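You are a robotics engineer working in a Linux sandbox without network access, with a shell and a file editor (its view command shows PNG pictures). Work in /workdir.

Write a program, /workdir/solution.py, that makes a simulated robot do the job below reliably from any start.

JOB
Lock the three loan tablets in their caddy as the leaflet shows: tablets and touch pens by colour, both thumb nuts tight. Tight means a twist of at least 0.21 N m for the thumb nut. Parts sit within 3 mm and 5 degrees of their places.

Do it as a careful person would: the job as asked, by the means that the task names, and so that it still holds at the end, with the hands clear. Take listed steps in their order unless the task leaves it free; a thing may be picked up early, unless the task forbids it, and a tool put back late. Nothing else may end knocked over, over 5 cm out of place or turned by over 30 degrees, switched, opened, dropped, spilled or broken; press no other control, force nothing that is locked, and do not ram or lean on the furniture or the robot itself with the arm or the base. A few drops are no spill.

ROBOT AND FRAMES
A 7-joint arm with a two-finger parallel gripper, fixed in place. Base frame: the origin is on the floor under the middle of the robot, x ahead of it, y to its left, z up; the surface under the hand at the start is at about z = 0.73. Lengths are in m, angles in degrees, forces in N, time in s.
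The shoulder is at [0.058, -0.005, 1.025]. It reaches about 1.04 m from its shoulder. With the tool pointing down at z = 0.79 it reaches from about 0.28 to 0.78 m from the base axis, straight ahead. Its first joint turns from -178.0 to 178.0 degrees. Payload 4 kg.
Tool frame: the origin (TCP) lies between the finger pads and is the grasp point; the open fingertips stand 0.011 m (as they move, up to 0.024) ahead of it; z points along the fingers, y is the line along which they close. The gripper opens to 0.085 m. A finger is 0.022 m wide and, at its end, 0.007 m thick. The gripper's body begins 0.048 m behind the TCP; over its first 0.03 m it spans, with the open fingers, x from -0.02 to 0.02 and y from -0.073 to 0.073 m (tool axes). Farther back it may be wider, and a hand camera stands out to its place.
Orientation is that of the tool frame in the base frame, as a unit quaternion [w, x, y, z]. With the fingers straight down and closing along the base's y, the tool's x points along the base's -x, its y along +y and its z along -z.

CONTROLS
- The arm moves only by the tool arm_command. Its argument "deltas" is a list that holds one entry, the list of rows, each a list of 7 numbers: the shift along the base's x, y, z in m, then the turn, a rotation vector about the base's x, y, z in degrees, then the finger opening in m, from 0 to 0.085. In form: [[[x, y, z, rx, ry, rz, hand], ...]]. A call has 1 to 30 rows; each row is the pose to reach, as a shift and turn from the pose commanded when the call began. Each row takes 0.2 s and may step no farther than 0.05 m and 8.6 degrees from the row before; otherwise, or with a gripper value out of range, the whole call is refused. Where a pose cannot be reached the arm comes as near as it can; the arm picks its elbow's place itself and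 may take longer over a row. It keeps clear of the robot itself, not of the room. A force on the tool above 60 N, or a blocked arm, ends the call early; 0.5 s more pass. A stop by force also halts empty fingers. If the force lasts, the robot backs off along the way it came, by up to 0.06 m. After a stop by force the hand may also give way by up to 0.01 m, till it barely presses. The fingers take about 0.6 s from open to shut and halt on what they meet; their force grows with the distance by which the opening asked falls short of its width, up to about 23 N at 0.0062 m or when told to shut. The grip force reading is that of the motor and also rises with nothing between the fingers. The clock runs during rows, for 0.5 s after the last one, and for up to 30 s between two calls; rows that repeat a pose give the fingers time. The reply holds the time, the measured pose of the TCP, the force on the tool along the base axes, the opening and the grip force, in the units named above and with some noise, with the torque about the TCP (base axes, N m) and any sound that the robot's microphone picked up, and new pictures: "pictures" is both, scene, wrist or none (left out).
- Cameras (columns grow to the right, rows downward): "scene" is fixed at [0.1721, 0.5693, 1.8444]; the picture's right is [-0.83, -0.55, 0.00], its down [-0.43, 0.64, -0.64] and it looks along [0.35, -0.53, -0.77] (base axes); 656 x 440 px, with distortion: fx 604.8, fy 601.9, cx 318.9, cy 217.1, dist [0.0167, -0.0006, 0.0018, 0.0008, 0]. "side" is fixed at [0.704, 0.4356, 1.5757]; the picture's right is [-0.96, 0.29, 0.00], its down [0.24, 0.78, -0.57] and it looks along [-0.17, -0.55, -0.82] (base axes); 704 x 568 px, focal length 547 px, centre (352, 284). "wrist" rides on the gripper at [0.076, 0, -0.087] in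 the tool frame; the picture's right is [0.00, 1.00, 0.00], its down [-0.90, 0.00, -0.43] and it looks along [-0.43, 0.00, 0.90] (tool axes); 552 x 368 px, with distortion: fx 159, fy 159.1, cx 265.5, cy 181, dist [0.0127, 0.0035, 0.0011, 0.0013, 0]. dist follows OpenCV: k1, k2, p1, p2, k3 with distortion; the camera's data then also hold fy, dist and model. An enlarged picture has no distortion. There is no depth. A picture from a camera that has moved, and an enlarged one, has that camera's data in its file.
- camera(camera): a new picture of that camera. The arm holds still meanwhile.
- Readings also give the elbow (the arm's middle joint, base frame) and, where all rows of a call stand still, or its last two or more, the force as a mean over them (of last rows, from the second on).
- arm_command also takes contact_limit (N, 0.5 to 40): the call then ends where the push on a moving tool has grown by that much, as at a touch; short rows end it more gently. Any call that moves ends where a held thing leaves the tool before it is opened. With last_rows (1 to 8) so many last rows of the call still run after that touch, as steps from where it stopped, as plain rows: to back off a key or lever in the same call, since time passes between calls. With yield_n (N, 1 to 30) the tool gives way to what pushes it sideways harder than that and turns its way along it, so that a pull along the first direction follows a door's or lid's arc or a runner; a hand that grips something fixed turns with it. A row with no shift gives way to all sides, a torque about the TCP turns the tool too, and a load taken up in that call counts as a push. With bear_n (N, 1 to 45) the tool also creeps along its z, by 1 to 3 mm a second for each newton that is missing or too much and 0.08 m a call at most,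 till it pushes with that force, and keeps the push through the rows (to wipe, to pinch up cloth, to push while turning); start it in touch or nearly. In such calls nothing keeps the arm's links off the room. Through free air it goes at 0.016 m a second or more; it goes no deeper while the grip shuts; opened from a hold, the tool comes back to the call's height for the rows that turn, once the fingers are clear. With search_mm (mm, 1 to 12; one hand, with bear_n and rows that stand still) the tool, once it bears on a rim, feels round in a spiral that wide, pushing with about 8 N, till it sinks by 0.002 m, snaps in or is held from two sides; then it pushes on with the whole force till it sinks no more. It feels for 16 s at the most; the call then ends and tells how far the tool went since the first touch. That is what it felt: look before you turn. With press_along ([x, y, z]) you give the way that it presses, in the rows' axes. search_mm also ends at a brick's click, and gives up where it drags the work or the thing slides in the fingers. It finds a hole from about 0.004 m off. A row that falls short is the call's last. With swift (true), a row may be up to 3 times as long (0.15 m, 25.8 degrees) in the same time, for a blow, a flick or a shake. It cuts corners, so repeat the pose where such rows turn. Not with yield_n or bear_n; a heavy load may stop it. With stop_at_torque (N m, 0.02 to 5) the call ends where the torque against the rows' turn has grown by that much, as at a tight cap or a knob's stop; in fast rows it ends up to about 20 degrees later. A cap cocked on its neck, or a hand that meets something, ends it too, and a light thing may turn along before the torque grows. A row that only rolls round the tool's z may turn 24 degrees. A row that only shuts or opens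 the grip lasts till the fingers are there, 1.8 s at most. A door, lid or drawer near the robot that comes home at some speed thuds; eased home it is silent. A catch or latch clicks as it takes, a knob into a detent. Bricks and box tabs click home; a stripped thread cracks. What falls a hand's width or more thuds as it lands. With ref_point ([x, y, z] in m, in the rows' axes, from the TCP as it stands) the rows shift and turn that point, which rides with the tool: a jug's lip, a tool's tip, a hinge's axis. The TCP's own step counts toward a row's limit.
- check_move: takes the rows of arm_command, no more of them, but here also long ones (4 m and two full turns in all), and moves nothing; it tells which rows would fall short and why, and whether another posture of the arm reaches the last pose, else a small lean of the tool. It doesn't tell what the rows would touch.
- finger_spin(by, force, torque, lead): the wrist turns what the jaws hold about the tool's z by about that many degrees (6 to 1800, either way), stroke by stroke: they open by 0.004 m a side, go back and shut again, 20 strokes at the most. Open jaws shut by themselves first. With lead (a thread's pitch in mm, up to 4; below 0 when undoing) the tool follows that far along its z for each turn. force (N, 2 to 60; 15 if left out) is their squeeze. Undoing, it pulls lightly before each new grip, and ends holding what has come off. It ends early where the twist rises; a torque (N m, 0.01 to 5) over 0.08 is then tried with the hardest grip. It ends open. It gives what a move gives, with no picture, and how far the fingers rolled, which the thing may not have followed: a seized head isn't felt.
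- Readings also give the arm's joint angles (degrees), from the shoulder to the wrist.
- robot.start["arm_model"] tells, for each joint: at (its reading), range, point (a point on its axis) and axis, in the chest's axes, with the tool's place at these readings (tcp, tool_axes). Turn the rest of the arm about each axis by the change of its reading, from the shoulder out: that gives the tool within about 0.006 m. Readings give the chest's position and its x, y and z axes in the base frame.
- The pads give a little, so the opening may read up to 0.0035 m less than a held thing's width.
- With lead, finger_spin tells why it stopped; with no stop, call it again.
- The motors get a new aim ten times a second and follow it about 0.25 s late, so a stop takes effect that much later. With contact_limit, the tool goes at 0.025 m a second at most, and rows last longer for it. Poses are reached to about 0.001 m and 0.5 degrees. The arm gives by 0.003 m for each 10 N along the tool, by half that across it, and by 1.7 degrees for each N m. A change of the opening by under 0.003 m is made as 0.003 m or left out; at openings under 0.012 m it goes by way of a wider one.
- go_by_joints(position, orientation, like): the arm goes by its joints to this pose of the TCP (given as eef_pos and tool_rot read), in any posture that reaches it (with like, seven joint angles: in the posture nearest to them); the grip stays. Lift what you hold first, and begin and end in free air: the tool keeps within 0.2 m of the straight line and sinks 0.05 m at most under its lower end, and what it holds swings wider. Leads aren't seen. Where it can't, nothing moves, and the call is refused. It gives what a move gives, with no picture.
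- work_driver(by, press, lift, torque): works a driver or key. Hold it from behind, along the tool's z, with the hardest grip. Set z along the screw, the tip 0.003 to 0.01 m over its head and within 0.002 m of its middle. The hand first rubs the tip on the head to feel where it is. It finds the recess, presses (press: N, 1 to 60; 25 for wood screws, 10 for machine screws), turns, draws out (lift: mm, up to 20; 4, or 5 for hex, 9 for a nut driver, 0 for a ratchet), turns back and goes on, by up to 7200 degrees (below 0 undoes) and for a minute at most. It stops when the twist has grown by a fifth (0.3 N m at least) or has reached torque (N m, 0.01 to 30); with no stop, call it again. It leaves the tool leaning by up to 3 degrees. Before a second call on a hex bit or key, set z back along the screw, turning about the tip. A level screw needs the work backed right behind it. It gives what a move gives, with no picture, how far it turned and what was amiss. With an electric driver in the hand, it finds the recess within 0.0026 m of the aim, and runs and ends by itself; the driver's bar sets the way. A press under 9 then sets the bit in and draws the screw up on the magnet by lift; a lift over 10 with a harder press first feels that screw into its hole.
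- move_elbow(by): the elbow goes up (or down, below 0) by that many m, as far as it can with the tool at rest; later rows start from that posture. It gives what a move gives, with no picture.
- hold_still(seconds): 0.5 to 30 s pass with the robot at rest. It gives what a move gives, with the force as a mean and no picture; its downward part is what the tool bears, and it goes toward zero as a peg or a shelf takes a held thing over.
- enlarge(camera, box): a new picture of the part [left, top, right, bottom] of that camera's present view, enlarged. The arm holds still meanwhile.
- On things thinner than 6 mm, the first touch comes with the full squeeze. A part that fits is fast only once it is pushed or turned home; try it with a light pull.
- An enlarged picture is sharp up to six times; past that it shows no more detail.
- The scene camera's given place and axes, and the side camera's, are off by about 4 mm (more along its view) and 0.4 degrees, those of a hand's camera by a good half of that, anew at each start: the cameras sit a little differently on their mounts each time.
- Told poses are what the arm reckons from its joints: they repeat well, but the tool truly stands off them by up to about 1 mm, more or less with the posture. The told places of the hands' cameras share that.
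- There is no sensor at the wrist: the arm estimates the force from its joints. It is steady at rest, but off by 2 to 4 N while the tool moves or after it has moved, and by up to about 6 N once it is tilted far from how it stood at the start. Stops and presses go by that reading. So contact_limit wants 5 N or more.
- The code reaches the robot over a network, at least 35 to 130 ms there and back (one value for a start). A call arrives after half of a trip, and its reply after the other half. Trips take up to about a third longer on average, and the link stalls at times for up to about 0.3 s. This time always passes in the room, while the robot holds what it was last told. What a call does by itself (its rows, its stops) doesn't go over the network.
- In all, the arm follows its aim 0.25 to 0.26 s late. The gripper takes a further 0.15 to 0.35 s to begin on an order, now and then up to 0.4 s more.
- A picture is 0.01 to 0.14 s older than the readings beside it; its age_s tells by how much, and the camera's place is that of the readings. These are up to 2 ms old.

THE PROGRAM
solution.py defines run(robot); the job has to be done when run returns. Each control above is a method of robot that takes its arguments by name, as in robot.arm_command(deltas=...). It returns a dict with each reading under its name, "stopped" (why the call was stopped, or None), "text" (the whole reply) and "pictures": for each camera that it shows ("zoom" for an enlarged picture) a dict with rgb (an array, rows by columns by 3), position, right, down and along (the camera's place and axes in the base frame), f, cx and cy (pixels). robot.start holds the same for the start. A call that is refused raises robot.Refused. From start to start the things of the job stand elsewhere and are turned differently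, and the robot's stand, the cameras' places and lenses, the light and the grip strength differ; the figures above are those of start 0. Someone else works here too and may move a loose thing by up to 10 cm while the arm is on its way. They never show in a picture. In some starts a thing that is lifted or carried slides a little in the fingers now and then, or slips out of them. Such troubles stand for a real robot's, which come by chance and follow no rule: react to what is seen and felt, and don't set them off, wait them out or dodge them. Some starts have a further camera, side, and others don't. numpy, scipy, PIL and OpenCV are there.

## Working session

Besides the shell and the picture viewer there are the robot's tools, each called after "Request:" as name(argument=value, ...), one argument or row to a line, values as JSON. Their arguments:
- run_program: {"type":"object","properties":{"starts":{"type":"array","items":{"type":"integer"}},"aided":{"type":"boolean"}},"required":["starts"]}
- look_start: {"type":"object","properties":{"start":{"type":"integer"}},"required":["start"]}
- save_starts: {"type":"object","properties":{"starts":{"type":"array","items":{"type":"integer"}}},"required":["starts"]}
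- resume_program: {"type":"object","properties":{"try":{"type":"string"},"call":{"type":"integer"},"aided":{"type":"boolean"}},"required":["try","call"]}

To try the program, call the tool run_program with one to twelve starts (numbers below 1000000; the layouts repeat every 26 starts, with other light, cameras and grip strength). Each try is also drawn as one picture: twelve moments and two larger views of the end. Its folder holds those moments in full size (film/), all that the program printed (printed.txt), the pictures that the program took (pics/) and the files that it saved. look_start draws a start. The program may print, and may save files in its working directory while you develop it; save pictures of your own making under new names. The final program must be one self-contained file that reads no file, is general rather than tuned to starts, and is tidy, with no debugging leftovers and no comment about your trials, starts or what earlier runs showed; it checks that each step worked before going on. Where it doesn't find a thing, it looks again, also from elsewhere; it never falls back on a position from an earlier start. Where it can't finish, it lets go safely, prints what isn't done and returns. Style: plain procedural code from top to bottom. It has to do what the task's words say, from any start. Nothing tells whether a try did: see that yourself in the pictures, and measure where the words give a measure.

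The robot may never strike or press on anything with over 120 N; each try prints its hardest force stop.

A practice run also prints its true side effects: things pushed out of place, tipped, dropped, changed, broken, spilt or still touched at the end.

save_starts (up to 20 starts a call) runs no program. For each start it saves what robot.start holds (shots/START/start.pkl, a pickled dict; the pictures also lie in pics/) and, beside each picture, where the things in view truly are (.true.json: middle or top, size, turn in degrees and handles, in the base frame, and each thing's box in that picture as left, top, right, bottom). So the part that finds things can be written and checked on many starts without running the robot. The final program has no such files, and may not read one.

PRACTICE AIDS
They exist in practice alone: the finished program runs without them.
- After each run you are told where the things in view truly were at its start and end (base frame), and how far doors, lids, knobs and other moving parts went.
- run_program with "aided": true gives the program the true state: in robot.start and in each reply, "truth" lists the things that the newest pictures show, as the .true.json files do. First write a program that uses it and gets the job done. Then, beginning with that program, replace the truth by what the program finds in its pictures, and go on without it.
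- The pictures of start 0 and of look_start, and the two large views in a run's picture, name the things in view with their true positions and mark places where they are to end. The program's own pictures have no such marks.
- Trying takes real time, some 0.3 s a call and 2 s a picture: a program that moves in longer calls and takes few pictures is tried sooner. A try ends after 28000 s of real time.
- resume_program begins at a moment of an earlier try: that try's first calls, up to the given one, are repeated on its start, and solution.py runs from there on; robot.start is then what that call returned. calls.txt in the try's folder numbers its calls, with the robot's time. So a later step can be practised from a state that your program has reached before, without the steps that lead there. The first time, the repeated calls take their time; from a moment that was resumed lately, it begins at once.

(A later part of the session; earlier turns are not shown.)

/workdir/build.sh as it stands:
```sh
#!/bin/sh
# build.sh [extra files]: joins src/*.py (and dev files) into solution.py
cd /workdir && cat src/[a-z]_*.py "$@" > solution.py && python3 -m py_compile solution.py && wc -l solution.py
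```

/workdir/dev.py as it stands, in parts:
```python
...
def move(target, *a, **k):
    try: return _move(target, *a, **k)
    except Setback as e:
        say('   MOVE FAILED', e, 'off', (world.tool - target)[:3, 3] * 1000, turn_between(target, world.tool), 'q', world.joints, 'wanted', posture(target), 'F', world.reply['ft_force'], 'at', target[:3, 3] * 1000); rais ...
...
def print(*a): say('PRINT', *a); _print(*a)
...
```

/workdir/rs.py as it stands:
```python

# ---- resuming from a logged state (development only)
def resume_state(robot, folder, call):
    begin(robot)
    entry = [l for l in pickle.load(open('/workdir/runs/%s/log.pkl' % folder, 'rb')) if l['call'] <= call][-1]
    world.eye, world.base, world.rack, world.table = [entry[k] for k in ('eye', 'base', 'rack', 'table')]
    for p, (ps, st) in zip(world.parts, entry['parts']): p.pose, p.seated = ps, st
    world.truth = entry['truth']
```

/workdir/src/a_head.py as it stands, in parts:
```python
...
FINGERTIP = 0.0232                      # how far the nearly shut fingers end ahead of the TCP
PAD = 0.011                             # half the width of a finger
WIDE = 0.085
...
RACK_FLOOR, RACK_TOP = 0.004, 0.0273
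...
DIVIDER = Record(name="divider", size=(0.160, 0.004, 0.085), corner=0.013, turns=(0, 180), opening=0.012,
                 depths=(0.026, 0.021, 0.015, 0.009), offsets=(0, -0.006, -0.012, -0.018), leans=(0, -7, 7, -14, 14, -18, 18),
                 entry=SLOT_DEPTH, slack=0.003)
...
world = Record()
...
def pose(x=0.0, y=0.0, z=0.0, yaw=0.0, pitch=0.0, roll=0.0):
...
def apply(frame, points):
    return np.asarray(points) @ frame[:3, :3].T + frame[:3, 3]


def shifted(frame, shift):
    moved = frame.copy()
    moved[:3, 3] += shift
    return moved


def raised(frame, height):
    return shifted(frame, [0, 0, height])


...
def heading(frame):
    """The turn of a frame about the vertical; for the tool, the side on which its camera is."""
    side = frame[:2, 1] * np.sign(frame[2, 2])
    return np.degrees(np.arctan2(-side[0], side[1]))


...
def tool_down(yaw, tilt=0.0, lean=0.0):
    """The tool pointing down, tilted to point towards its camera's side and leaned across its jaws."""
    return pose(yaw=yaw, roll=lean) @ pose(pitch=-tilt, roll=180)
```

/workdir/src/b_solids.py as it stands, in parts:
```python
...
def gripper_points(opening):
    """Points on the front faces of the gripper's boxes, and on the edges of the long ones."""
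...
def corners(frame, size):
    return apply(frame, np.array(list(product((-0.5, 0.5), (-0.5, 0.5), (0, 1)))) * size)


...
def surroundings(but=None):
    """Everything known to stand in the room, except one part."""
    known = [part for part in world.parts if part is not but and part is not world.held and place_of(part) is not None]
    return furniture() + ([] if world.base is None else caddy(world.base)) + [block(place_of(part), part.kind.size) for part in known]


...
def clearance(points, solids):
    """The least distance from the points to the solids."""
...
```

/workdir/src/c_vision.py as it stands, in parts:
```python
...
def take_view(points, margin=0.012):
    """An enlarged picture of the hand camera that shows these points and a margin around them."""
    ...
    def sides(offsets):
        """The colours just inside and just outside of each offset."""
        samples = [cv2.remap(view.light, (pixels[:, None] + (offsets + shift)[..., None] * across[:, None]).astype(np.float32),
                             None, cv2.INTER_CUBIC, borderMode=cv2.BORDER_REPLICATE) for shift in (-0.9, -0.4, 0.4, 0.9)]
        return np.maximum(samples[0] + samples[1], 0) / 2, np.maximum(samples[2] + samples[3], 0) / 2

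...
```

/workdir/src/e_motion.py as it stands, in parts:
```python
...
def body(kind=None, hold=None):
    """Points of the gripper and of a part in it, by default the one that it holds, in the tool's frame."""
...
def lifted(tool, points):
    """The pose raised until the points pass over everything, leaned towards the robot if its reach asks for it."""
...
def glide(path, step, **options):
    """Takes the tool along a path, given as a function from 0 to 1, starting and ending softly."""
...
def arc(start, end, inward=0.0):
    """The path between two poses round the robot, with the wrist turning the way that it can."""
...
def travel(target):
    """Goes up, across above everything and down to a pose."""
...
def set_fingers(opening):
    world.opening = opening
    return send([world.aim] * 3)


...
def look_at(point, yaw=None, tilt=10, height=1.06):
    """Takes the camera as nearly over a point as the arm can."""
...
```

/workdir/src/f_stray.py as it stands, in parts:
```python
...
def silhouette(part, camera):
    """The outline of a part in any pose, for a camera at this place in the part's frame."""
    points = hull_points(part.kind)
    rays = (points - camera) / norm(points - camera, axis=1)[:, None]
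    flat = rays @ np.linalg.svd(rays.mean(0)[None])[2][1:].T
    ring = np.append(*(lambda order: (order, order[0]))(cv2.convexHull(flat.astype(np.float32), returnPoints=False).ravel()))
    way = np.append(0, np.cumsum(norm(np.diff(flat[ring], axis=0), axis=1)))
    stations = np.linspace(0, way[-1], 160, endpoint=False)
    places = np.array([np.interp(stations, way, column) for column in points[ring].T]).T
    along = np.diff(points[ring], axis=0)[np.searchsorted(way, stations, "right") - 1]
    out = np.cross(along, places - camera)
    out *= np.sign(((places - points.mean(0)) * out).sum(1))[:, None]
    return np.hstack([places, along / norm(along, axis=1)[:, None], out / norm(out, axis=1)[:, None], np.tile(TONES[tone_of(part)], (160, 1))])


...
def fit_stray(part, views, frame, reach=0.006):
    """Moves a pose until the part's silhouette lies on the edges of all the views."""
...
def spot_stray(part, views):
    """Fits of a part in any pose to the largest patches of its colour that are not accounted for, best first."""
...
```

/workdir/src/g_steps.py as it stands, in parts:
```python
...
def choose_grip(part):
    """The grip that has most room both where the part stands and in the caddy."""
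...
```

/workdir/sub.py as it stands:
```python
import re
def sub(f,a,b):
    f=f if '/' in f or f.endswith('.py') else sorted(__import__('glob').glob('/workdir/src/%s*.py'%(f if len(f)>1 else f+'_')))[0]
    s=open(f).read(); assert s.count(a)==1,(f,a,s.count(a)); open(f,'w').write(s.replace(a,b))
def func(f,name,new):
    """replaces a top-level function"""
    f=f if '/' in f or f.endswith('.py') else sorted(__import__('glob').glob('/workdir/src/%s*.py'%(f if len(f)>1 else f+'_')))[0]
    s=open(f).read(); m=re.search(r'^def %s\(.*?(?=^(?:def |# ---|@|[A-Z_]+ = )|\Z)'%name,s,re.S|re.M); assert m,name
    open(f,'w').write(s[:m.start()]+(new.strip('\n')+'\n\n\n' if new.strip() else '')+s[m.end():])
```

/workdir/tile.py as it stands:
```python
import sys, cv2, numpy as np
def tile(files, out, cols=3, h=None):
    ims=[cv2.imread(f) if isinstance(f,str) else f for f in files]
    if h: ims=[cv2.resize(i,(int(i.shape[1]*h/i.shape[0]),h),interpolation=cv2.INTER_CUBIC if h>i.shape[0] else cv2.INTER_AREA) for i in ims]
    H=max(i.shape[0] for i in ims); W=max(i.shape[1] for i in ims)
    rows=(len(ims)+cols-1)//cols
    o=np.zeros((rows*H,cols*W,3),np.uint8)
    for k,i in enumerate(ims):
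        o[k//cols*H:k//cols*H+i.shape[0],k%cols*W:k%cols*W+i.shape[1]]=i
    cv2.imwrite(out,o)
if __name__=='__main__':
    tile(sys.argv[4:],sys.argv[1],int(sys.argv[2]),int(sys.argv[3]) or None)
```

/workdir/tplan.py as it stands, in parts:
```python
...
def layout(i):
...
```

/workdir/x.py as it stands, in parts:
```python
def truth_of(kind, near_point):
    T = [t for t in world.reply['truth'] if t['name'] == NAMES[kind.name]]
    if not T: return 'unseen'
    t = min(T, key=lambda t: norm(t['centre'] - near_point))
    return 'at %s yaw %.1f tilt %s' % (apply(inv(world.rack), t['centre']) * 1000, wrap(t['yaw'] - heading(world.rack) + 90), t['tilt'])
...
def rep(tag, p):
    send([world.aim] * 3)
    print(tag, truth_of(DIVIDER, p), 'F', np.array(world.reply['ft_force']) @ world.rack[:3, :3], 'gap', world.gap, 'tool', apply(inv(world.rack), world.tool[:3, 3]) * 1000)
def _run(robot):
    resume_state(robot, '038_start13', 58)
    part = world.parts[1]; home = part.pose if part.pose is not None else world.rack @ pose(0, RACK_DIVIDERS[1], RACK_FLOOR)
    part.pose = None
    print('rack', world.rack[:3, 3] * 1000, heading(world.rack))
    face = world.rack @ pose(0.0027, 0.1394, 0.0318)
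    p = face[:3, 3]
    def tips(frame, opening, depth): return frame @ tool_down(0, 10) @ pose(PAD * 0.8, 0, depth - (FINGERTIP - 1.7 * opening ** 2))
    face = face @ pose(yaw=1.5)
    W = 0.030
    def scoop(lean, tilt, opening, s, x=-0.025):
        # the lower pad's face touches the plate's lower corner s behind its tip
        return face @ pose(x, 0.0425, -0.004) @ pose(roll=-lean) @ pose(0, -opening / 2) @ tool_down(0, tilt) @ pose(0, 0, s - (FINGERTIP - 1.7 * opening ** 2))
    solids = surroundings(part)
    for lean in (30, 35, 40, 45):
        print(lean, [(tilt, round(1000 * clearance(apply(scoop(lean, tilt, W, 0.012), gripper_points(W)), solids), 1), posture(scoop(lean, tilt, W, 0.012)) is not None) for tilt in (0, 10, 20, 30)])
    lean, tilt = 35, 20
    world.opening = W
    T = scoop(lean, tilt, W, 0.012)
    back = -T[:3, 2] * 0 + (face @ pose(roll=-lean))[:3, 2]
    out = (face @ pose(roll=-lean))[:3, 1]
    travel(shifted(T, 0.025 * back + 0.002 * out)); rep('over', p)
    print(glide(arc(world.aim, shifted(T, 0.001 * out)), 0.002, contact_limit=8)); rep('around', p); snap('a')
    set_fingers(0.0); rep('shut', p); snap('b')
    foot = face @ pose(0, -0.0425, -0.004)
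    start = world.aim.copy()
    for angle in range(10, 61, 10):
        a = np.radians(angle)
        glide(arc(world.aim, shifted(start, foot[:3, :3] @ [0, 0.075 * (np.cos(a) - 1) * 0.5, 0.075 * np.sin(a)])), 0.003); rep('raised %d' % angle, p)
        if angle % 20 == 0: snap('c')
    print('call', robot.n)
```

```bash
cd /workdir && ls runs/042_start13/pics | tail; python3 tile.py pics/t.png 3 400 $(ls runs/042_start13/pics/*s[ic]*.png | tail -5)
```

```text
086_scene.json
086_scene.png
089_scene.json
089_scene.png
094_scene.json
094_scene.png
099_scene.json
099_scene.png
104_scene.json
104_scene.png
```

View /workdir/pics/t.png

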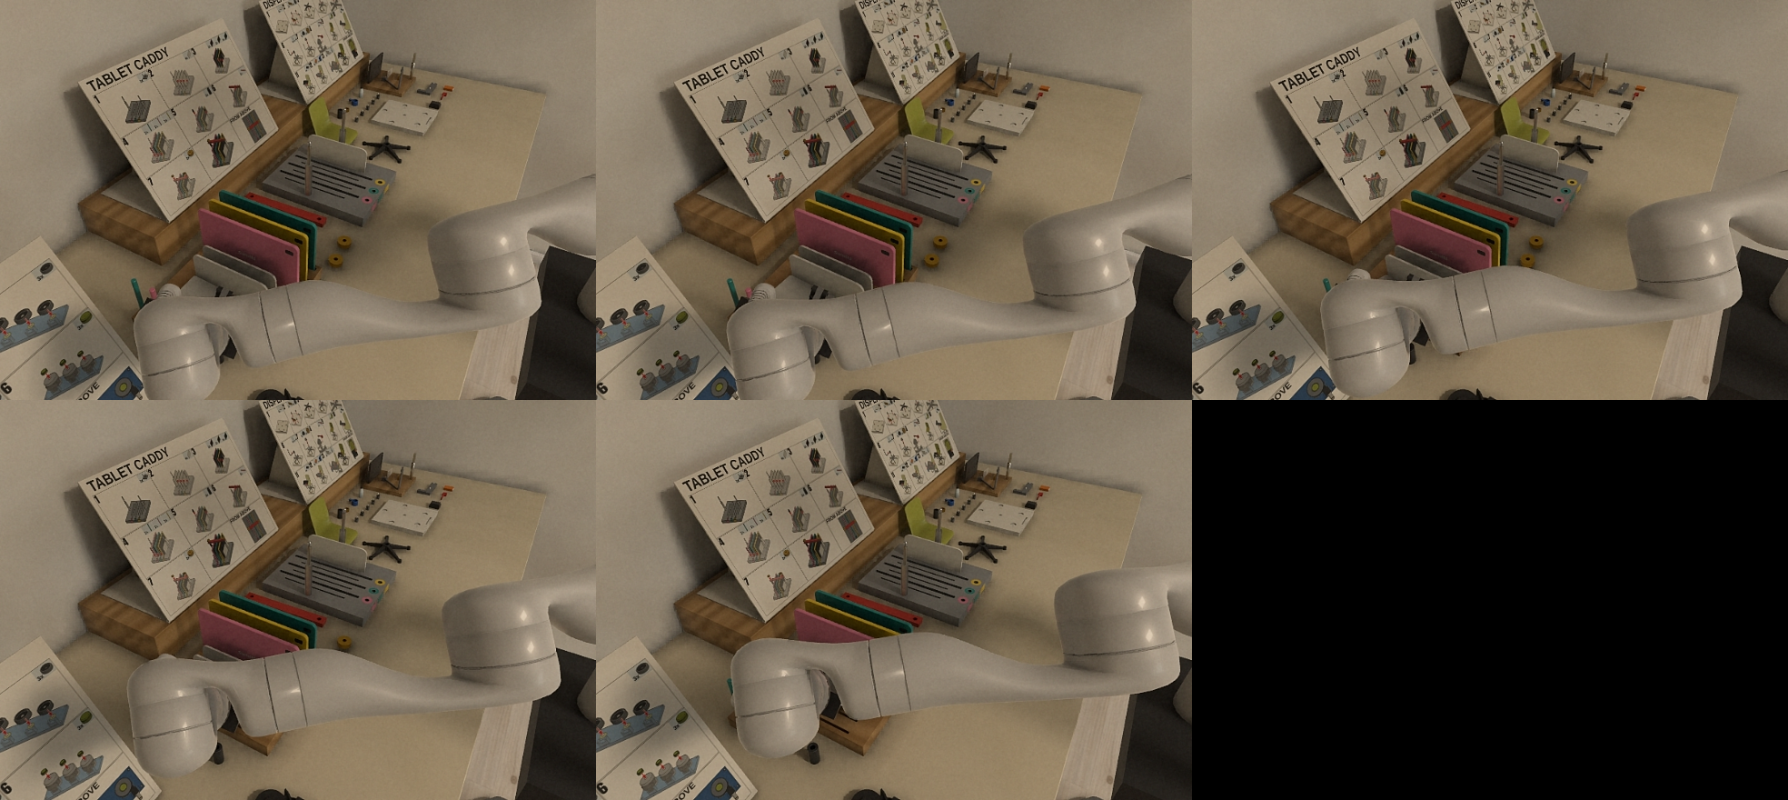

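```bash
cd /workdir
python3 - <<'E'
s=open('x.py').read()
open('x_scoop.py','w').write(s)
i=s.index("def _run(robot):")
s=s[:i]+'''def _run(robot):
    resume_state(robot, '038_start11', 106)
    part = world.parts[3]
    part.pose = None
    print('rack', world.rack[:3, 3] * 1000, heading(world.rack))
    face = world.rack @ pose(-0.0007, 0.089, 0.0313)
    p = face[:3, 3]
    def tips(frame, opening, depth): return frame @ tool_down(0, 10) @ pose(PAD * 0.8, 0, depth - (FINGERTIP - 1.7 * opening ** 2))
    world.opening = 0.0
    at = face @ pose(0, 0.025)
    travel(tips(raised(at, 0.015), 0.0, 0)); rep('over', p)
    print(glide(arc(world.aim, tips(at, 0.0, 0.001)), 0.002, contact_limit=8)); rep('pressed', p)
    for k in range(1, 5):
        goal = shifted(tips(at, 0.0, 0.001), world.rack[:3, :3] @ [0, 0.01 * k, 0])
        print(glide(arc(world.aim, goal), 0.004, contact_limit=25)); rep('dragged', p)
    for k in range(1, 4):
        goal = shifted(tips(at, 0.0, 0.001), world.rack[:3, :3] @ [-0.01 * k, 0.04, 0])
        print(glide(arc(world.aim, goal), 0.004, contact_limit=25)); rep('dragged x', p)
    goal = goal @ pose(yaw=15)
    print(glide(arc(world.aim, goal), 0.004, contact_limit=25)); rep('turned', p)
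    move(raised(world.aim, 0.02)); rep('up', p)
    move(lifted(world.aim, body()))
    take_view(corners(face, (0.3, 0.2, 0.1)))
    print('call', robot.n)
'''
open('x.py','w').write(s)
E
sh build.sh dev.py rs.py x.py
```

```text
1726 solution.py
```

Request:
resume_program(
  try="038_start11",
  call=106,
  aided=true,
)

```text
start 11: the program ran to its end; ended at 308 s after 26 calls; force stops 0; side effects: none; picture: runs/043_start11/film.png
truly, at the start (base frame, m): caddy base middle [0.557, -0.118, 0.815], turned -97.0 degrees; loan tablet middle [0.605, 0.183, 0.803], turned -90.0 degrees; loan tablet middle [0.605, 0.215, 0.803], turned -90.0 degrees; loan tablet middle [0.605, 0.248, 0.803], turned -90.0 degrees; divider middle [0.605, 0.28, 0.776], turned -90.0 degrees; divider middle [0.605, 0.307, 0.776], turned -90.0 degrees; divider middle [0.605, 0.334, 0.776], turned -90.0 degrees; divider middle [0.605, 0.361, 0.776], turned -90.0 degrees; touch pen middle [0.63, 0.42, 0.789], turned -90.0 degrees; touch pen middle [0.67, 0.42, 0.789], turned -90.0 degrees; touch pen middle [0.71, 0.42, 0.789], turned -90.0 degrees; lock bar middle [0.537, 0.037, 0.736], turned 3.0 degrees; spacer sleeve middle [0.365, -0.049, 0.748], turned -28.0 degrees; spacer sleeve middle [0.441, 0.336, 0.748], turned -55.0 degrees; thumb nut middle [0.357, 0.034, 0.737], turned -124.0 degrees; thumb nut middle [0.673, 0.058, 0.737], turned 5.0 degrees
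truly, at the end (base frame, m): caddy base middle [0.557, -0.118, 0.815], turned -97.0 degrees; loan tablet middle [0.605, 0.183, 0.803], turned -90.0 degrees; loan tablet middle [0.605, 0.215, 0.803], turned -90.0 degrees; loan tablet middle [0.605, 0.248, 0.803], turned -90.0 degrees; divider middle [0.606, 0.32, 0.76], turned 28.0 degrees; divider middle [0.568, -0.141, 0.779], turned -97.0 degrees; divider middle [0.578, -0.061, 0.778], turned -97.0 degrees; divider middle [0.563, -0.18, 0.778], turned -97.0 degrees; touch pen middle [0.63, 0.42, 0.789], turned -90.0 degrees; touch pen middle [0.67, 0.42, 0.789], turned -90.0 degrees; touch pen middle [0.71, 0.42, 0.789], turned -90.0 degrees; lock bar middle [0.537, 0.037, 0.736], turned 3.0 degrees; spacer sleeve middle [0.365, -0.049, 0.748], turned -28.0 degrees; spacer sleeve middle [0.441, 0.336, 0.748], turned -55.0 degrees; thumb nut middle [0.357, 0.034, 0.737], turned -124.0 degrees; thumb nut middle [0.673, 0.058, 0.737], turned 5.0 degrees
rack [605.5 216.  730.8] -0.13097893392117957
over at [-0.7 89.  29.2] yaw -179.9 tilt 90 F [-0.5  0.5  1. ] gap 0.0 tool [  4.  114.3  70.5]
None
pressed at [-0.7 89.  29.2] yaw -179.9 tilt 90 F [-1.4 -0.5  4.3] gap 0.0 tool [  4.2 114.4  56.9]
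None
dragged at [ 0.3 98.  29.2] yaw -178.9 tilt 90 F [-0.1 -0.7  6. ] gap 0.0 tool [  5.3 123.2  57.1]
None
dragged at [  0.3 105.   29.2] yaw 172.1 tilt 90 F [-1.9 -6.3  9.6] gap 0.0 tool [  5.4 130.8  57.1]
None
dragged at [  0.3 105.   29.2] yaw 179.1 tilt 90 F [-1.1 -4.4 11.7] gap 0.0 tool [  5.3 143.9  56.9]
None
dragged at [  0.3 104.   29.2] yaw 86.1 tilt 90 F [ 0.6 -2.5  7.3] gap 0.0 tool [  3.  154.4  53. ]
None
dragged x at [  0.3 104.   29.2] yaw 86.1 tilt 90 F [3.7 0.6 4.9] gap 0.0 tool [ -4.8 156.5  53.1]
None
dragged x at [  0.3 104.   29.2] yaw 86.1 tilt 90 F [2.8 1.7 3.5] gap 0.0 tool [-16.7 154.5  53.1]
None
dragged x at [  0.3 104.   29.2] yaw 86.1 tilt 90 F [2.  0.9 4.1] gap 0.0 tool [-26.9 154.3  53.3]
None
turned at [  0.3 104.   29.2] yaw 173.1 tilt 90 F [0.1 0.4 3.8] gap 0.0 tool [-27.5 154.2  53.3]
up at [  0.3 104.   29.2] yaw 118.1 tilt 90 F [-0.8 -0.2  0.6] gap 0.0 tool [-27.4 154.2  72. ]
call 26
```

```bash
cd /workdir && python3 - <<'E'
s=open('x.py').read()
i=s.index("    def tips(frame")
s=s[:i]+'''    def tips(frame, opening, depth): return raised(frame, -depth) @ tool_down(0, 0, -15) @ pose(0, -0.007, -FINGERTIP)
    world.opening = 0.0
    at = face @ pose(0, -0.02)
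    print('room', clearance(apply(tips(at, 0, 0), gripper_points(0.0)), surroundings(part)))
    travel(tips(raised(at, 0.015), 0.0, 0)); rep('over', p)
    print(glide(arc(world.aim, tips(at, 0.0, 0.001)), 0.002, contact_limit=8)); rep('pressed', p)
    for k in range(1, 5):
        goal = shifted(tips(at, 0.0, 0.0005), world.rack[:3, :3] @ [0, 0.011 * k, 0])
        print(glide(arc(world.aim, goal), 0.004, contact_limit=25)); rep('dragged', p)
    for k in range(1, 4):
        goal = shifted(tips(at, 0.0, 0.0005), world.rack[:3, :3] @ [-0.01 * k, 0.044, 0])
        print(glide(arc(world.aim, goal), 0.004, contact_limit=25)); rep('dragged x', p)
    move(raised(world.aim, 0.02)); rep('up', p)
    move(lifted(world.aim, body()))
    take_view(corners(face, (0.3, 0.2, 0.1)))
    print('call', robot.n)
'''
open('x.py','w').write(s)
E
sh build.sh dev.py rs.py x.py
```

```text
1725 solution.py
```

Request:
resume_program(
  try="038_start11",
  call=106,
  aided=true,
)

```text
start 11: the program ran to its end; ended at 304 s after 22 calls; force stops 0; side effects: none; picture: runs/044_start11/film.png
truly, at the start (base frame, m): caddy base middle [0.557, -0.118, 0.815], turned -97.0 degrees; loan tablet middle [0.605, 0.183, 0.803], turned -90.0 degrees; loan tablet middle [0.605, 0.215, 0.803], turned -90.0 degrees; loan tablet middle [0.605, 0.248, 0.803], turned -90.0 degrees; divider middle [0.605, 0.28, 0.776], turned -90.0 degrees; divider middle [0.605, 0.307, 0.776], turned -90.0 degrees; divider middle [0.605, 0.334, 0.776], turned -90.0 degrees; divider middle [0.605, 0.361, 0.776], turned -90.0 degrees; touch pen middle [0.63, 0.42, 0.789], turned -90.0 degrees; touch pen middle [0.67, 0.42, 0.789], turned -90.0 degrees; touch pen middle [0.71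, 0.42, 0.789], turned -90.0 degrees; lock bar middle [0.537, 0.037, 0.736], turned 3.0 degrees; spacer sleeve middle [0.365, -0.049, 0.748], turned -28.0 degrees; spacer sleeve middle [0.441, 0.336, 0.748], turned -55.0 degrees; thumb nut middle [0.357, 0.034, 0.737], turned -124.0 degrees; thumb nut middle [0.673, 0.058, 0.737], turned 5.0 degrees
truly, at the end (base frame, m): caddy base middle [0.557, -0.118, 0.815], turned -97.0 degrees; loan tablet middle [0.605, 0.183, 0.803], turned -90.0 degrees; loan tablet middle [0.605, 0.215, 0.803], turned -90.0 degrees; loan tablet middle [0.605, 0.248, 0.803], turned -90.0 degrees; divider middle [0.568, 0.343, 0.76], turned 69.0 degrees; divider middle [0.568, -0.141, 0.779], turned -97.0 degrees; divider middle [0.578, -0.061, 0.778], turned -97.0 degrees; divider middle [0.563, -0.18, 0.778], turned -97.0 degrees; touch pen middle [0.63, 0.42, 0.789], turned -90.0 degrees; touch pen middle [0.67, 0.42, 0.789], turned -90.0 degrees; touch pen middle [0.71, 0.42, 0.789], turned -90.0 degrees; lock bar middle [0.537, 0.037, 0.736], turned 3.0 degrees; spacer sleeve middle [0.365, -0.049, 0.748], turned -28.0 degrees; spacer sleeve middle [0.441, 0.336, 0.748], turned -55.0 degrees; thumb nut middle [0.357, 0.034, 0.737], turned -124.0 degrees; thumb nut middle [0.673, 0.058, 0.737], turned 5.0 degrees
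rack [605.5 216.  730.8] -0.13097893392117957
room 0.0003765333685646806
over at [-0.7 89.  29.2] yaw -179.9 tilt 90 F [-1.   0.3  0. ] gap 0.0 tool [-0.8 81.4 67.1]
stopped in row 15: the force on the tool changed by as much as was asked; the commanded pose now lies on the row's line, as far along as the tool got
pressed at [-0.7 89.  29.2] yaw 7.1 tilt 90 F [-0.7 -0.2  0.3] gap 0.0 tool [-0.3 81.8 55.7]
None
dragged at [ 0.3 99.  29.2] yaw -30.9 tilt 90 F [-0.6 -1.6  6.7] gap 0.0 tool [ 1.2 92.4 55.6]
None
dragged at [ -0.7 111.   29.2] yaw -1.9 tilt 90 F [-0.6 -1.8 11.5] gap 0.0 tool [ -1.3 105.4  55.7]
None
dragged at [  0.3 114.   29.2] yaw 6.1 tilt 90 F [-4.2 -9.  16.9] gap 0.0 tool [  0.4 108.7  55.5]
None
dragged at [  0.2 131.   29.2] yaw -161.9 tilt 90 F [-1.1 -5.  19.6] gap 0.0 tool [  0.7 127.   55.6]
None
dragged x at [ -9.8 135.   29.2] yaw 70.1 tilt 90 F [ 1.6  0.6 22. ] gap 0.0 tool [ -8.7 131.4  55.6]
None
dragged x at [-16.8 133.   29.2] yaw 25.1 tilt 90 F [ 6.   2.8 23.6] gap 0.0 tool [-16.6 128.8  55.5]
None
dragged x at [-30.8 132.   29.2] yaw 22.1 tilt 90 F [ 4.3  3.3 29.6] gap 0.0 tool [-30.1 128.4  55.3]
Traceback (most recent call last):
  File "solution.py", line 1682, in run
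    try: _run(Spy(robot))
         ~~~~^^^^^^^^^^^^
  File "solution.py", line 1722, in _run
    move(raised(world.aim, 0.02)); rep('up', p)
    ~~~~^^^^^^^^^^^^^^^^^^^^^^^^^
  File "solution.py", line 1665, in move
    try: return _move(target, *a, **k)
                ~~~~~^^^^^^^^^^^^^^^^^
  File "solution.py", line 652, in move
    raise Setback("the arm fell short of its pose")
<run_path>.Setback: the arm fell short of its pose
```

```bash
cd /workdir && grep -h "" /dev/null; for f in runs/0[2-3]*/dev.txt; do grep -n "left the tool\|left the fingers\|leaves the\|slipped\|thud" $f | head -2 | sed "s#^#$f #" | cut -c1-260; done | grep -v 038_; ls runs | grep -c "^0[23]"
```

```text
runs/022_start3/dev.txt 68: 196.6    #83 arm_command ['ft_force: [0.8, 0.5, -1.3]', 'heard: thud', 'stopped in row 6: the held thing left the tool; the commanded pose is now the measured one']
runs/022_start3/dev.txt 69: 196.6 PRINT Not done: the arm was stopped on its way (stopped in row 6: the held thing left the tool; the commanded pose is now the measured one)
runs/029_start18/dev.txt 30: 162.2    #58 arm_command ['stopped in row 10: the held thing left the tool; the commanded pose is now the measured one']
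runs/029_start18/dev.txt 31: 162.2 PRINT divider: the arm was stopped on its way (stopped in row 10: the held thing left the tool; the commanded pose is now the measured one)
runs/029_start20/dev.txt 285: 998.6    #409 arm_command ['stopped in row 8: the held thing left the tool; the commanded pose is now the measured one']
runs/029_start20/dev.txt 286: 998.6 PRINT lock bar: the arm was stopped on its way (stopped in row 8: the held thing left the tool; the commanded pose is now the measured one)
runs/029_start7/dev.txt 360:1529.2    #603 arm_command ['stopped in row 18: the held thing left the tool; the commanded pose is now the measured one']
runs/033_start30/dev.txt 58: 265.1    #103 arm_command ['stopped in row 7: the held thing left the tool; the commanded pose is now the measured one']
runs/033_start30/dev.txt 59: 265.1 PRINT divider: the arm was stopped on its way (stopped in row 7: the held thing left the tool; the commanded pose is now the measured one)
runs/033_start42/dev.txt 227: 818.8    SOUND #334 ['heard: thud']
runs/033_start42/dev.txt 229: 818.8    #334 arm_command ['heard: thud', 'stopped in row 6: the held thing left the tool; the commanded pose is now the measured one']
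runs/033_start45/dev.txt 287: 988.7    #400 arm_command ['stopped in row 13: the held thing left the tool; the commanded pose is now the measured one']
runs/033_start45/dev.txt 288: 988.7 PRINT lock bar: the arm was stopped on its way (stopped in row 13: the held thing left the tool; the commanded pose is now the measured one)
runs/035_start22/dev.txt 106: 446.1    #202 arm_command ['stopped in row 3: the held thing left the tool; the commanded pose is now the measured one']
runs/035_start22/dev.txt 107: 446.1 PRINT divider: the arm was stopped on its way (stopped in row 3: the held thing left the tool; the commanded pose is now the measured one)
runs/035_start3/dev.txt 107: 380.6    #162 arm_command ['stopped in row 13: the held thing left the tool; the commanded pose is now the measured one']
runs/035_start3/dev.txt 108: 380.6 PRINT pink tablet: the arm was stopped on its way (stopped in row 13: the held thing left the tool; the commanded pose is now the measured one)
runs/039_start73/dev.txt 125: 530.5    SOUND #212 ['heard: thud']
runs/039_start73/dev.txt 126: 530.5    #212 arm_command ['heard: thud', 'stopped in row 20: the held thing left the tool; the commanded pose is now the measured one']
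runs/039_start77/dev.txt 42: 202.5    #76 arm_command ['stopped in row 12: the held thing left the tool; the commanded pose is now the measured one']
runs/039_start77/dev.txt 43: 202.5 PRINT divider: it did not come up flat between the fingers (stopped in row 12: the held thing left the tool; the commanded pose is now the measured one)
72
```

```bash
cd /workdir && grep -n "INSTALL\|PRINT\|#1[12][0-9]\|taken" runs/039_start77/dev.txt | head -30; python3 lv.py 39:77/24-29 3 400 nofit
```

```text
7:  54.1 INSTALL divider None [  0. -60.] call 19
11:  73.5   taken gap 0.0047 hold [0.4 0.  0.1] F 37.4 call 27
22: 117.5 INSTALL divider None [ 0. 60.] call 43
26: 140.1   taken gap 0.0047 hold [-0.   0.  -0.4] F 37.9 call 51
37: 182.2 INSTALL divider None [  0. -20.] call 67
41: 199.8   taken gap 0.0047 hold [ 0.1  0.  -0.1] F 38.0 call 75
43: 202.5 PRINT divider: it did not come up flat between the fingers (stopped in row 12: the held thing left the tool; the commanded pose is now the measured one)
47: 231.9   taken gap 0.0047 hold [-0.1  0.  -0. ] F 38.3 call 90
58: 274.4 INSTALL divider None [ 0. 20.] call 106
62: 293.6   taken gap 0.008 hold [ 0.   0.  -0.1] F 40.8 call 114
65: 310.3    #120 arm_command ['stopped in row 1: the held thing left the tool; the commanded pose is now the measured one']
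67: 310.3 PRINT divider: the arm was stopped on its way (stopped in row 1: the held thing left the tool; the commanded pose is now the measured one)
75: 334.0 PRINT divider: it was not found
83: 353.0 PRINT divider: it was not found
91: 371.8 PRINT divider: it was not found
97: 397.9 PRINT divider: the fingers shut on nothing
105: 420.9 PRINT divider: it was not found
113: 439.6 PRINT divider: it was not found
121: 458.4 PRINT divider: it was not found
122: 462.6 PRINT Stopped at divider: it was not found.
123: 462.6 PRINT Not done: divider, pink tablet, teal tablet, yellow tablet, pink touch pen, teal touch pen, yellow touch pen, sleeve, sleeve, lock bar, thumb nut, thumb nut
```

View /workdir/pics/t.png

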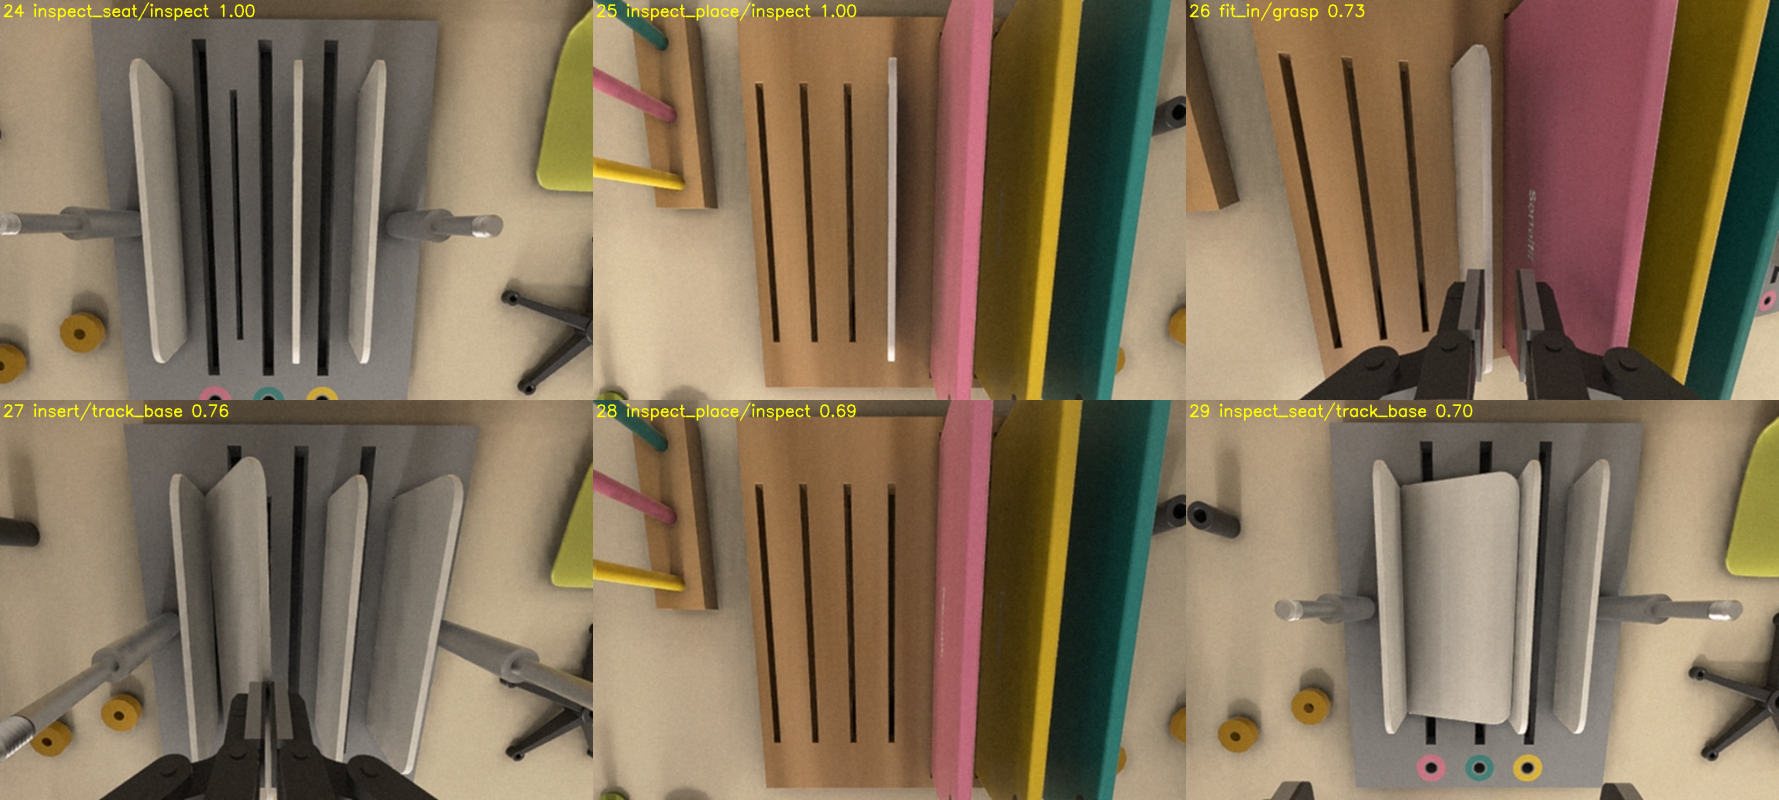

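```bash
cd /workdir
cat tplan.py; cat off.py; python3 tile.py pics/t.png 2 500 shots/24/pics/000_scene.png shots/24/pics/000_wrist.png
```

```text
from off import *
import json
from multiprocessing import Pool
def layout(i):
    T={}
    for f in glob.glob(f'shots/{i}/pics/*.true.json'):
        for t in json.load(open(f))['things']: T[(t['name'],tuple(t['centre']))]=t
    T=list(T.values()); reset(); g,tb,tr=truth_frames(T)
    if len(g('loan tablet'))!=3: print(i,'tablets',len(g('loan tablet')))
    world.base,world.rack=tb,tr
    for p,r in zip(parts_of(DIVIDER),RACK_DIVIDERS): p.pose=tr@pose(0,r,RACK_FLOOR)
    for p in parts_of(TABLET): p.pose=tr@pose(0,dict(pink=.0325,yellow=0,teal=-.0325)[p.colour],RACK_FLOOR)
    for p in parts_of(PEN): p.pose=tr@pose(*RACK_PENS[dict(yellow=0,pink=1,teal=2)[p.colour]],RACK_FLOOR)
    for k,n in ((SLEEVE,'spacer sleeve'),(BAR,'lock bar'),(NUT,'thumb nut')):
        for p,t in zip(parts_of(k),g(n)): p.pose=pose(*t['centre'][:2],.73,t['yaw'])
def one(i):
    layout(i); out='%2d '%i; t=time.time()
    for p in world.parts:
        if p.pose is None: out+=' ??'; continue
        try:
            gr=choose_grip(p); c=gr.choice
            out+=' %s%d,%d,%d%s:%.1f'%(p.kind.name[0] if p.kind not in (PEN,NUT) else p.kind.name[6].upper(),c[0],c[1]*1000,c[2]*1000,',L%d'%c[3] if c[3] else '',gr.ease)
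        except Setback as e: out+=' FAIL('+p.kind.name+')'
        p.seated=True
    return out+' %.0fs'%(time.time()-t)
if __name__=='__main__':
    with Pool(4) as P:
        for o in P.map(one,[int(a) for a in sys.argv[1:]] or range(26)): print(o)
import pickle,glob,sys,time
exec(''.join(open(f).read() for f in sorted(glob.glob('/workdir/src/[a-z]_*.py'))))
from tile import tile
np.set_printoptions(precision=2,suppress=True,linewidth=200)
def dif(a,b):
    d=inv(b)@a; return np.r_[d[:3,3]*1000,np.degrees(np.arctan2(d[1,0],d[0,0]))]
def truth_frames(T):
    g=lambda n:[t for t in T if t['name']==n]
    b=g('caddy base')[0]; tb=pose(*b['centre'][:2],.756,b['yaw']+90)@pose(.014)
    tabs=g('loan tablet'); tr=pose(*np.mean([t['centre'] for t in tabs],0)[:2],.73,(tabs[0]['yaw']+180)%180-90)
    return g,tb,tr
def reset():
    world.eye=CAMERA_MOUNT.copy(); world.table=TABLE; world.rack=world.base=world.held=world.hold=None; world.parts=list_parts(); world.gap=world.opening=WIDE
def load(d):
    L=pickle.load(open(d+'/log.pkl','rb')); T=L[0]['truth']; reset()
    w=L[0]['pics']['wrist']; world.camera_bias=(told_camera(w)@inv(CAMERA_MOUNT))[:3,3]-L[0]['r']['eef_pos']
    V={}
    for l in L[1:]:
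        v=as_view(l['pic']); v.rgb=l['pic']['rgb']; V.setdefault(l['tag'],[]).append(v)
    return (V,*truth_frames(T))
def draw(v,outline,frame,solids=(),k=2,col=(0,255,0),im=None):
    if im is None: im=cv2.resize(v.rgb[:,:,::-1],None,fx=k,fy=k,interpolation=cv2.INTER_CUBIC)
    P=apply(frame,outline[:,:3]); s=in_sight(v,P,solids)
    for q,o in zip(project(v,P),s):
        if abs(q).max()<3000: cv2.circle(im,(int((k*q[0]+(k-1)/2)*8),int((k*q[1]+(k-1)/2)*8)),7,col if o else (0,0,255),-1,cv2.LINE_AA,3)
    return im
```

View /workdir/pics/t.png

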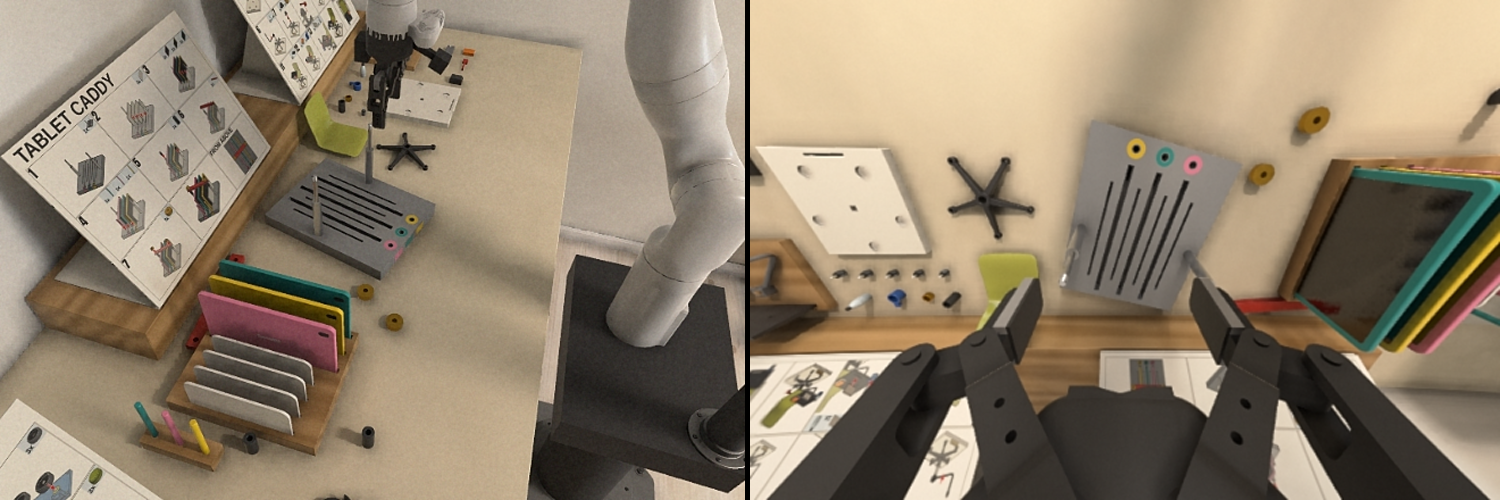

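```bash
cd /workdir && export OMP_NUM_THREADS=1 OPENBLAS_NUM_THREADS=1 && cat > t24.py <<'E'
from tplan import *
layout(24)
print('rack',world.rack[:3,3],heading(world.rack)); R=inv(world.rack)
print('base',(R@world.base)[:2,3],heading(R@world.base)); print(apply(R,corners(world.base@pose(-.014),(.264,.208,0)))[::2,:2]*1000)
for p in world.parts[10:]: print(p.kind.name,(R@p.pose)[:2,3]*1000,heading(R@p.pose))
for p in world.parts[:12]: p.seated=True
bar=world.parts[12]; home=bar.pose.copy()
def pts(f): return apply(f,[(x,y,.006) for x in np.linspace(-.102,.102,22) for y in (-.012,.012)])
for dy in (-.16,-.14,-.12,-.1,-.08,.1,.14,.18,.22):
    row=[]
    for dx in (.015,0,-.015,-.03,-.045,-.06):
        bar.pose=shifted(home,[dx,dy,0]); c=clearance(pts(bar.pose),surroundings(bar))
        if c<=0: row.append('   x '); continue
        try: row.append('%5.1f'%choose_grip(bar).ease)
        except Setback: row.append('   - ')
    print(dy,row)
E
time python3 t24.py
```

```text
rack [0.6  0.22 0.73] -0.0
base [ 0.   -0.32] -14.999999999999998
[[-167.42 -379.63]
 [-113.59 -178.71]
 [  87.59 -447.95]
 [ 141.42 -247.04]]
sleeve [-182.    114.67] -36.0
sleeve [-28.   173.67] 28.0
lock bar [142.   -47.33] 95.0
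thumb nut [-163.    -94.33] 90.0
thumb nut [ -98.   -140.33] -85.0
-0.16 ['   x ', '   x ', '   x ', '   x ', '   x ', '   x ']
-0.14 ['   x ', '   x ', '   x ', '   x ', '   x ', '   x ']
-0.12 ['   x ', '   x ', '   x ', '   x ', '   x ', '   x ']
-0.1 ['   x ', '   x ', '   x ', '   x ', '   x ', '   x ']
-0.08 ['   x ', '   - ', '   x ', '   x ', '   x ', '   x ']
0.1 ['   x ', '   - ', '   x ', '   x ', '   x ', '   x ']
0.14 ['   x ', '   x ', '   x ', '   x ', '   x ', '   x ']
0.18 ['   x ', '   x ', '   x ', '   x ', '   x ', '   x ']
0.22 ['   x ', '   - ', '   x ', '   x ', '   x ', '   x ']
real	0m5.772s
user	0m3.387s
sys	0m0.199s
```

```bash
cd /workdir && cp -r src src_0830 && python3 - <<'E'
from sub import *
sub('f_stray','''    ring = np.append(*(lambda order: (order, order[0]))(cv2.convexHull(flat.astype(np.float32), returnPoints=False).ravel()))
''','''    ring = cv2.convexHull(flat.astype(np.float32), returnPoints=False).ravel()
    ring = np.append(ring, ring[0])
''')
s=open('src/f_stray.py').read().rstrip('\n')+'''


def views_about(points, aside):
    """Views of some points from above and from three sides."""
    views = []
    for x, y in ((0, 0), (0, aside), (0, -aside), (-aside, 0)):
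        with suppress(Setback):
            look_at(points.mean(0) + world.rack[:3, :3] @ [x, y, 0])
            views.append(take_view(points, 0.015))
    return views


def inspect_stray(part, frame):
    """The pose of a part that leans or lies near a pose, from close views, or None if it is not there."""
    views = views_about(corners(frame, part.kind.size), 0.12)
    found = fit_stray(part, views, fit_stray(part, views, frame).pose, 0.002)
    return found.pose if found.share > 0.55 and found.support > 0.3 else None


def search_stray(part, places):
    """Looks round some places for a part in any pose."""
    for place in places:
        views = views_about(corners(pose(*place[:2], world.table), (0.33, 0.33, 0.1)), 0.17)
        for rough in spot_stray(part, views)[:2]:
            found = inspect_stray(part, rough.pose) if rough.support > 0.18 else None
            if found is not None:
                return found
    return None


'''
open('src/f_stray.py','w').write(s)
s=open('x.py').read()
i=s.index("    def tips(frame")
s=s[:i]+'''    def tips(frame, opening, depth): return raised(frame, -depth) @ tool_down(0, 0, -20) @ pose(0, -0.007, -FINGERTIP)
    def show(f):
        print('  seen', apply(inv(world.rack) @ f, (0, 0, 0.0425)) * 1000, 'axes', (inv(world.rack) @ f)[:3, :3].T.ravel() * 57.3, truth_of(DIVIDER, p))
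    f = search_stray(part, [p]); show(f)
    world.opening = 0.0
    at = face @ pose(0, -0.02)
    travel(tips(raised(at, 0.015), 0.0, 0))
    print(glide(arc(world.aim, tips(at, 0.0, 0.004)), 0.002)); rep('pressed', p)
    goal = shifted(tips(at, 0.0, 0.004), world.rack[:3, :3] @ [-0.045, 0.04, 0])
    print(glide(arc(world.aim, goal), 0.004, contact_limit=25)); rep('dragged', p)
    move(raised(goal, 0.02)); rep('up', p)
    f = inspect_stray(part, shifted(f, world.rack[:3, :3] @ [-0.045, 0.04, 0])); show(f)
    print('call', robot.n)
    mid = pose(*apply(f, (0, 0, 0.0425))[:2], world.table + RACK_TOP, np.degrees(np.arctan2(-f[0, 2], f[1, 2])))
    world.opening = WIDE
    tip = FINGERTIP - 1.7 * WIDE ** 2
    def edge(lean, shift, z): return mid @ pose(0, 0.0425 + shift, z, roll=lean) @ pose(0, -0.0425) @ tool_down(0) @ pose(z=-tip)
    travel(edge(-4, 0.003, 0.015)); rep('over', p)
    print(glide(arc(world.aim, edge(-4, 0.003, 0.0012)), 0.002, contact_limit=8)); rep('beside', p)
    print(glide(arc(world.aim, edge(-4, -0.002, 0.0012)), 0.002, contact_limit=8)); rep('pushed', p)
    print(glide(lambda s: edge(-4 + 4 * s, -0.002, 0.0012 - 0.001 * s), 0.001, contact_limit=15)); rep('down', p)
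    set_fingers(0.0); rep('shut', p)
    move(raised(world.aim, 0.03), 0.004); rep('up', p)
    take_view(corners(f, DIVIDER.size))
    print('call', robot.n)
'''
open('x.py','w').write(s)
E
sh build.sh dev.py rs.py x.py
```

```text
1763 solution.py
```

Request:
resume_program(
  try="038_start11",
  call=106,
  aided=true,
)

```text
start 11: the program ran to its end; ended at 330 s after 25 calls; force stops 0; side effects: none; picture: runs/045_start11/film.png
truly, at the start (base frame, m): caddy base middle [0.557, -0.118, 0.815], turned -97.0 degrees; loan tablet middle [0.605, 0.183, 0.803], turned -90.0 degrees; loan tablet middle [0.605, 0.215, 0.803], turned -90.0 degrees; loan tablet middle [0.605, 0.248, 0.803], turned -90.0 degrees; divider middle [0.605, 0.28, 0.776], turned -90.0 degrees; divider middle [0.605, 0.307, 0.776], turned -90.0 degrees; divider middle [0.605, 0.334, 0.776], turned -90.0 degrees; divider middle [0.605, 0.361, 0.776], turned -90.0 degrees; touch pen middle [0.63, 0.42, 0.789], turned -90.0 degrees; touch pen middle [0.67, 0.42, 0.789], turned -90.0 degrees; touch pen middle [0.71, 0.42, 0.789], turned -90.0 degrees; lock bar middle [0.537, 0.037, 0.736], turned 3.0 degrees; spacer sleeve middle [0.365, -0.049, 0.748], turned -28.0 degrees; spacer sleeve middle [0.441, 0.336, 0.748], turned -55.0 degrees; thumb nut middle [0.357, 0.034, 0.737], turned -124.0 degrees; thumb nut middle [0.673, 0.058, 0.737], turned 5.0 degrees
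truly, at the end (base frame, m): caddy base middle [0.557, -0.118, 0.815], turned -97.0 degrees; loan tablet middle [0.605, 0.183, 0.803], turned -90.0 degrees; loan tablet middle [0.605, 0.215, 0.803], turned -90.0 degrees; loan tablet middle [0.605, 0.248, 0.803], turned -90.0 degrees; divider middle [0.603, 0.311, 0.76], turned 89.0 degrees; divider middle [0.568, -0.141, 0.779], turned -97.0 degrees; divider middle [0.578, -0.061, 0.778], turned -97.0 degrees; divider middle [0.563, -0.18, 0.778], turned -97.0 degrees; touch pen middle [0.63, 0.42, 0.789], turned -90.0 degrees; touch pen middle [0.67, 0.42, 0.789], turned -90.0 degrees; touch pen middle [0.71, 0.42, 0.789], turned -90.0 degrees; lock bar middle [0.537, 0.037, 0.736], turned 3.0 degrees; spacer sleeve middle [0.365, -0.049, 0.748], turned -28.0 degrees; spacer sleeve middle [0.441, 0.336, 0.748], turned -55.0 degrees; thumb nut middle [0.357, 0.034, 0.737], turned -124.0 degrees; thumb nut middle [0.673, 0.058, 0.737], turned 5.0 degrees
rack [605.5 216.  730.8] -0.13097893392117957
  seen [-0.4 88.8 29.4] axes [-57.3  -0.3   0.1   0.1  -0.2  57.3  -0.3  57.3   0.2] at [-0.7 89.  29.2] yaw -179.9 tilt 90
None
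pressed at [-0.7 89.  29.2] yaw 0.1 tilt 90 F [-3.  -1.7 12.1] gap 0.0 tool [ 0.  83.8 55.1]
None
dragged at [-2.7 94.  29.2] yaw -162.9 tilt 90 F [ 9.4 -6.5 18.5] gap 0.0 tool [-35.6 117.8  55.3]
Traceback (most recent call last):
  File "solution.py", line 1711, in run
    try: _run(Spy(robot))
         ~~~~^^^^^^^^^^^^
  File "solution.py", line 1749, in _run
    move(raised(goal, 0.02)); rep('up', p)
    ~~~~^^^^^^^^^^^^^^^^^^^^
  File "solution.py", line 1694, in move
    try: return _move(target, *a, **k)
                ~~~~~^^^^^^^^^^^^^^^^^
  File "solution.py", line 652, in move
    raise Setback("the arm fell short of its pose")
<run_path>.Setback: the arm fell short of its pose
```

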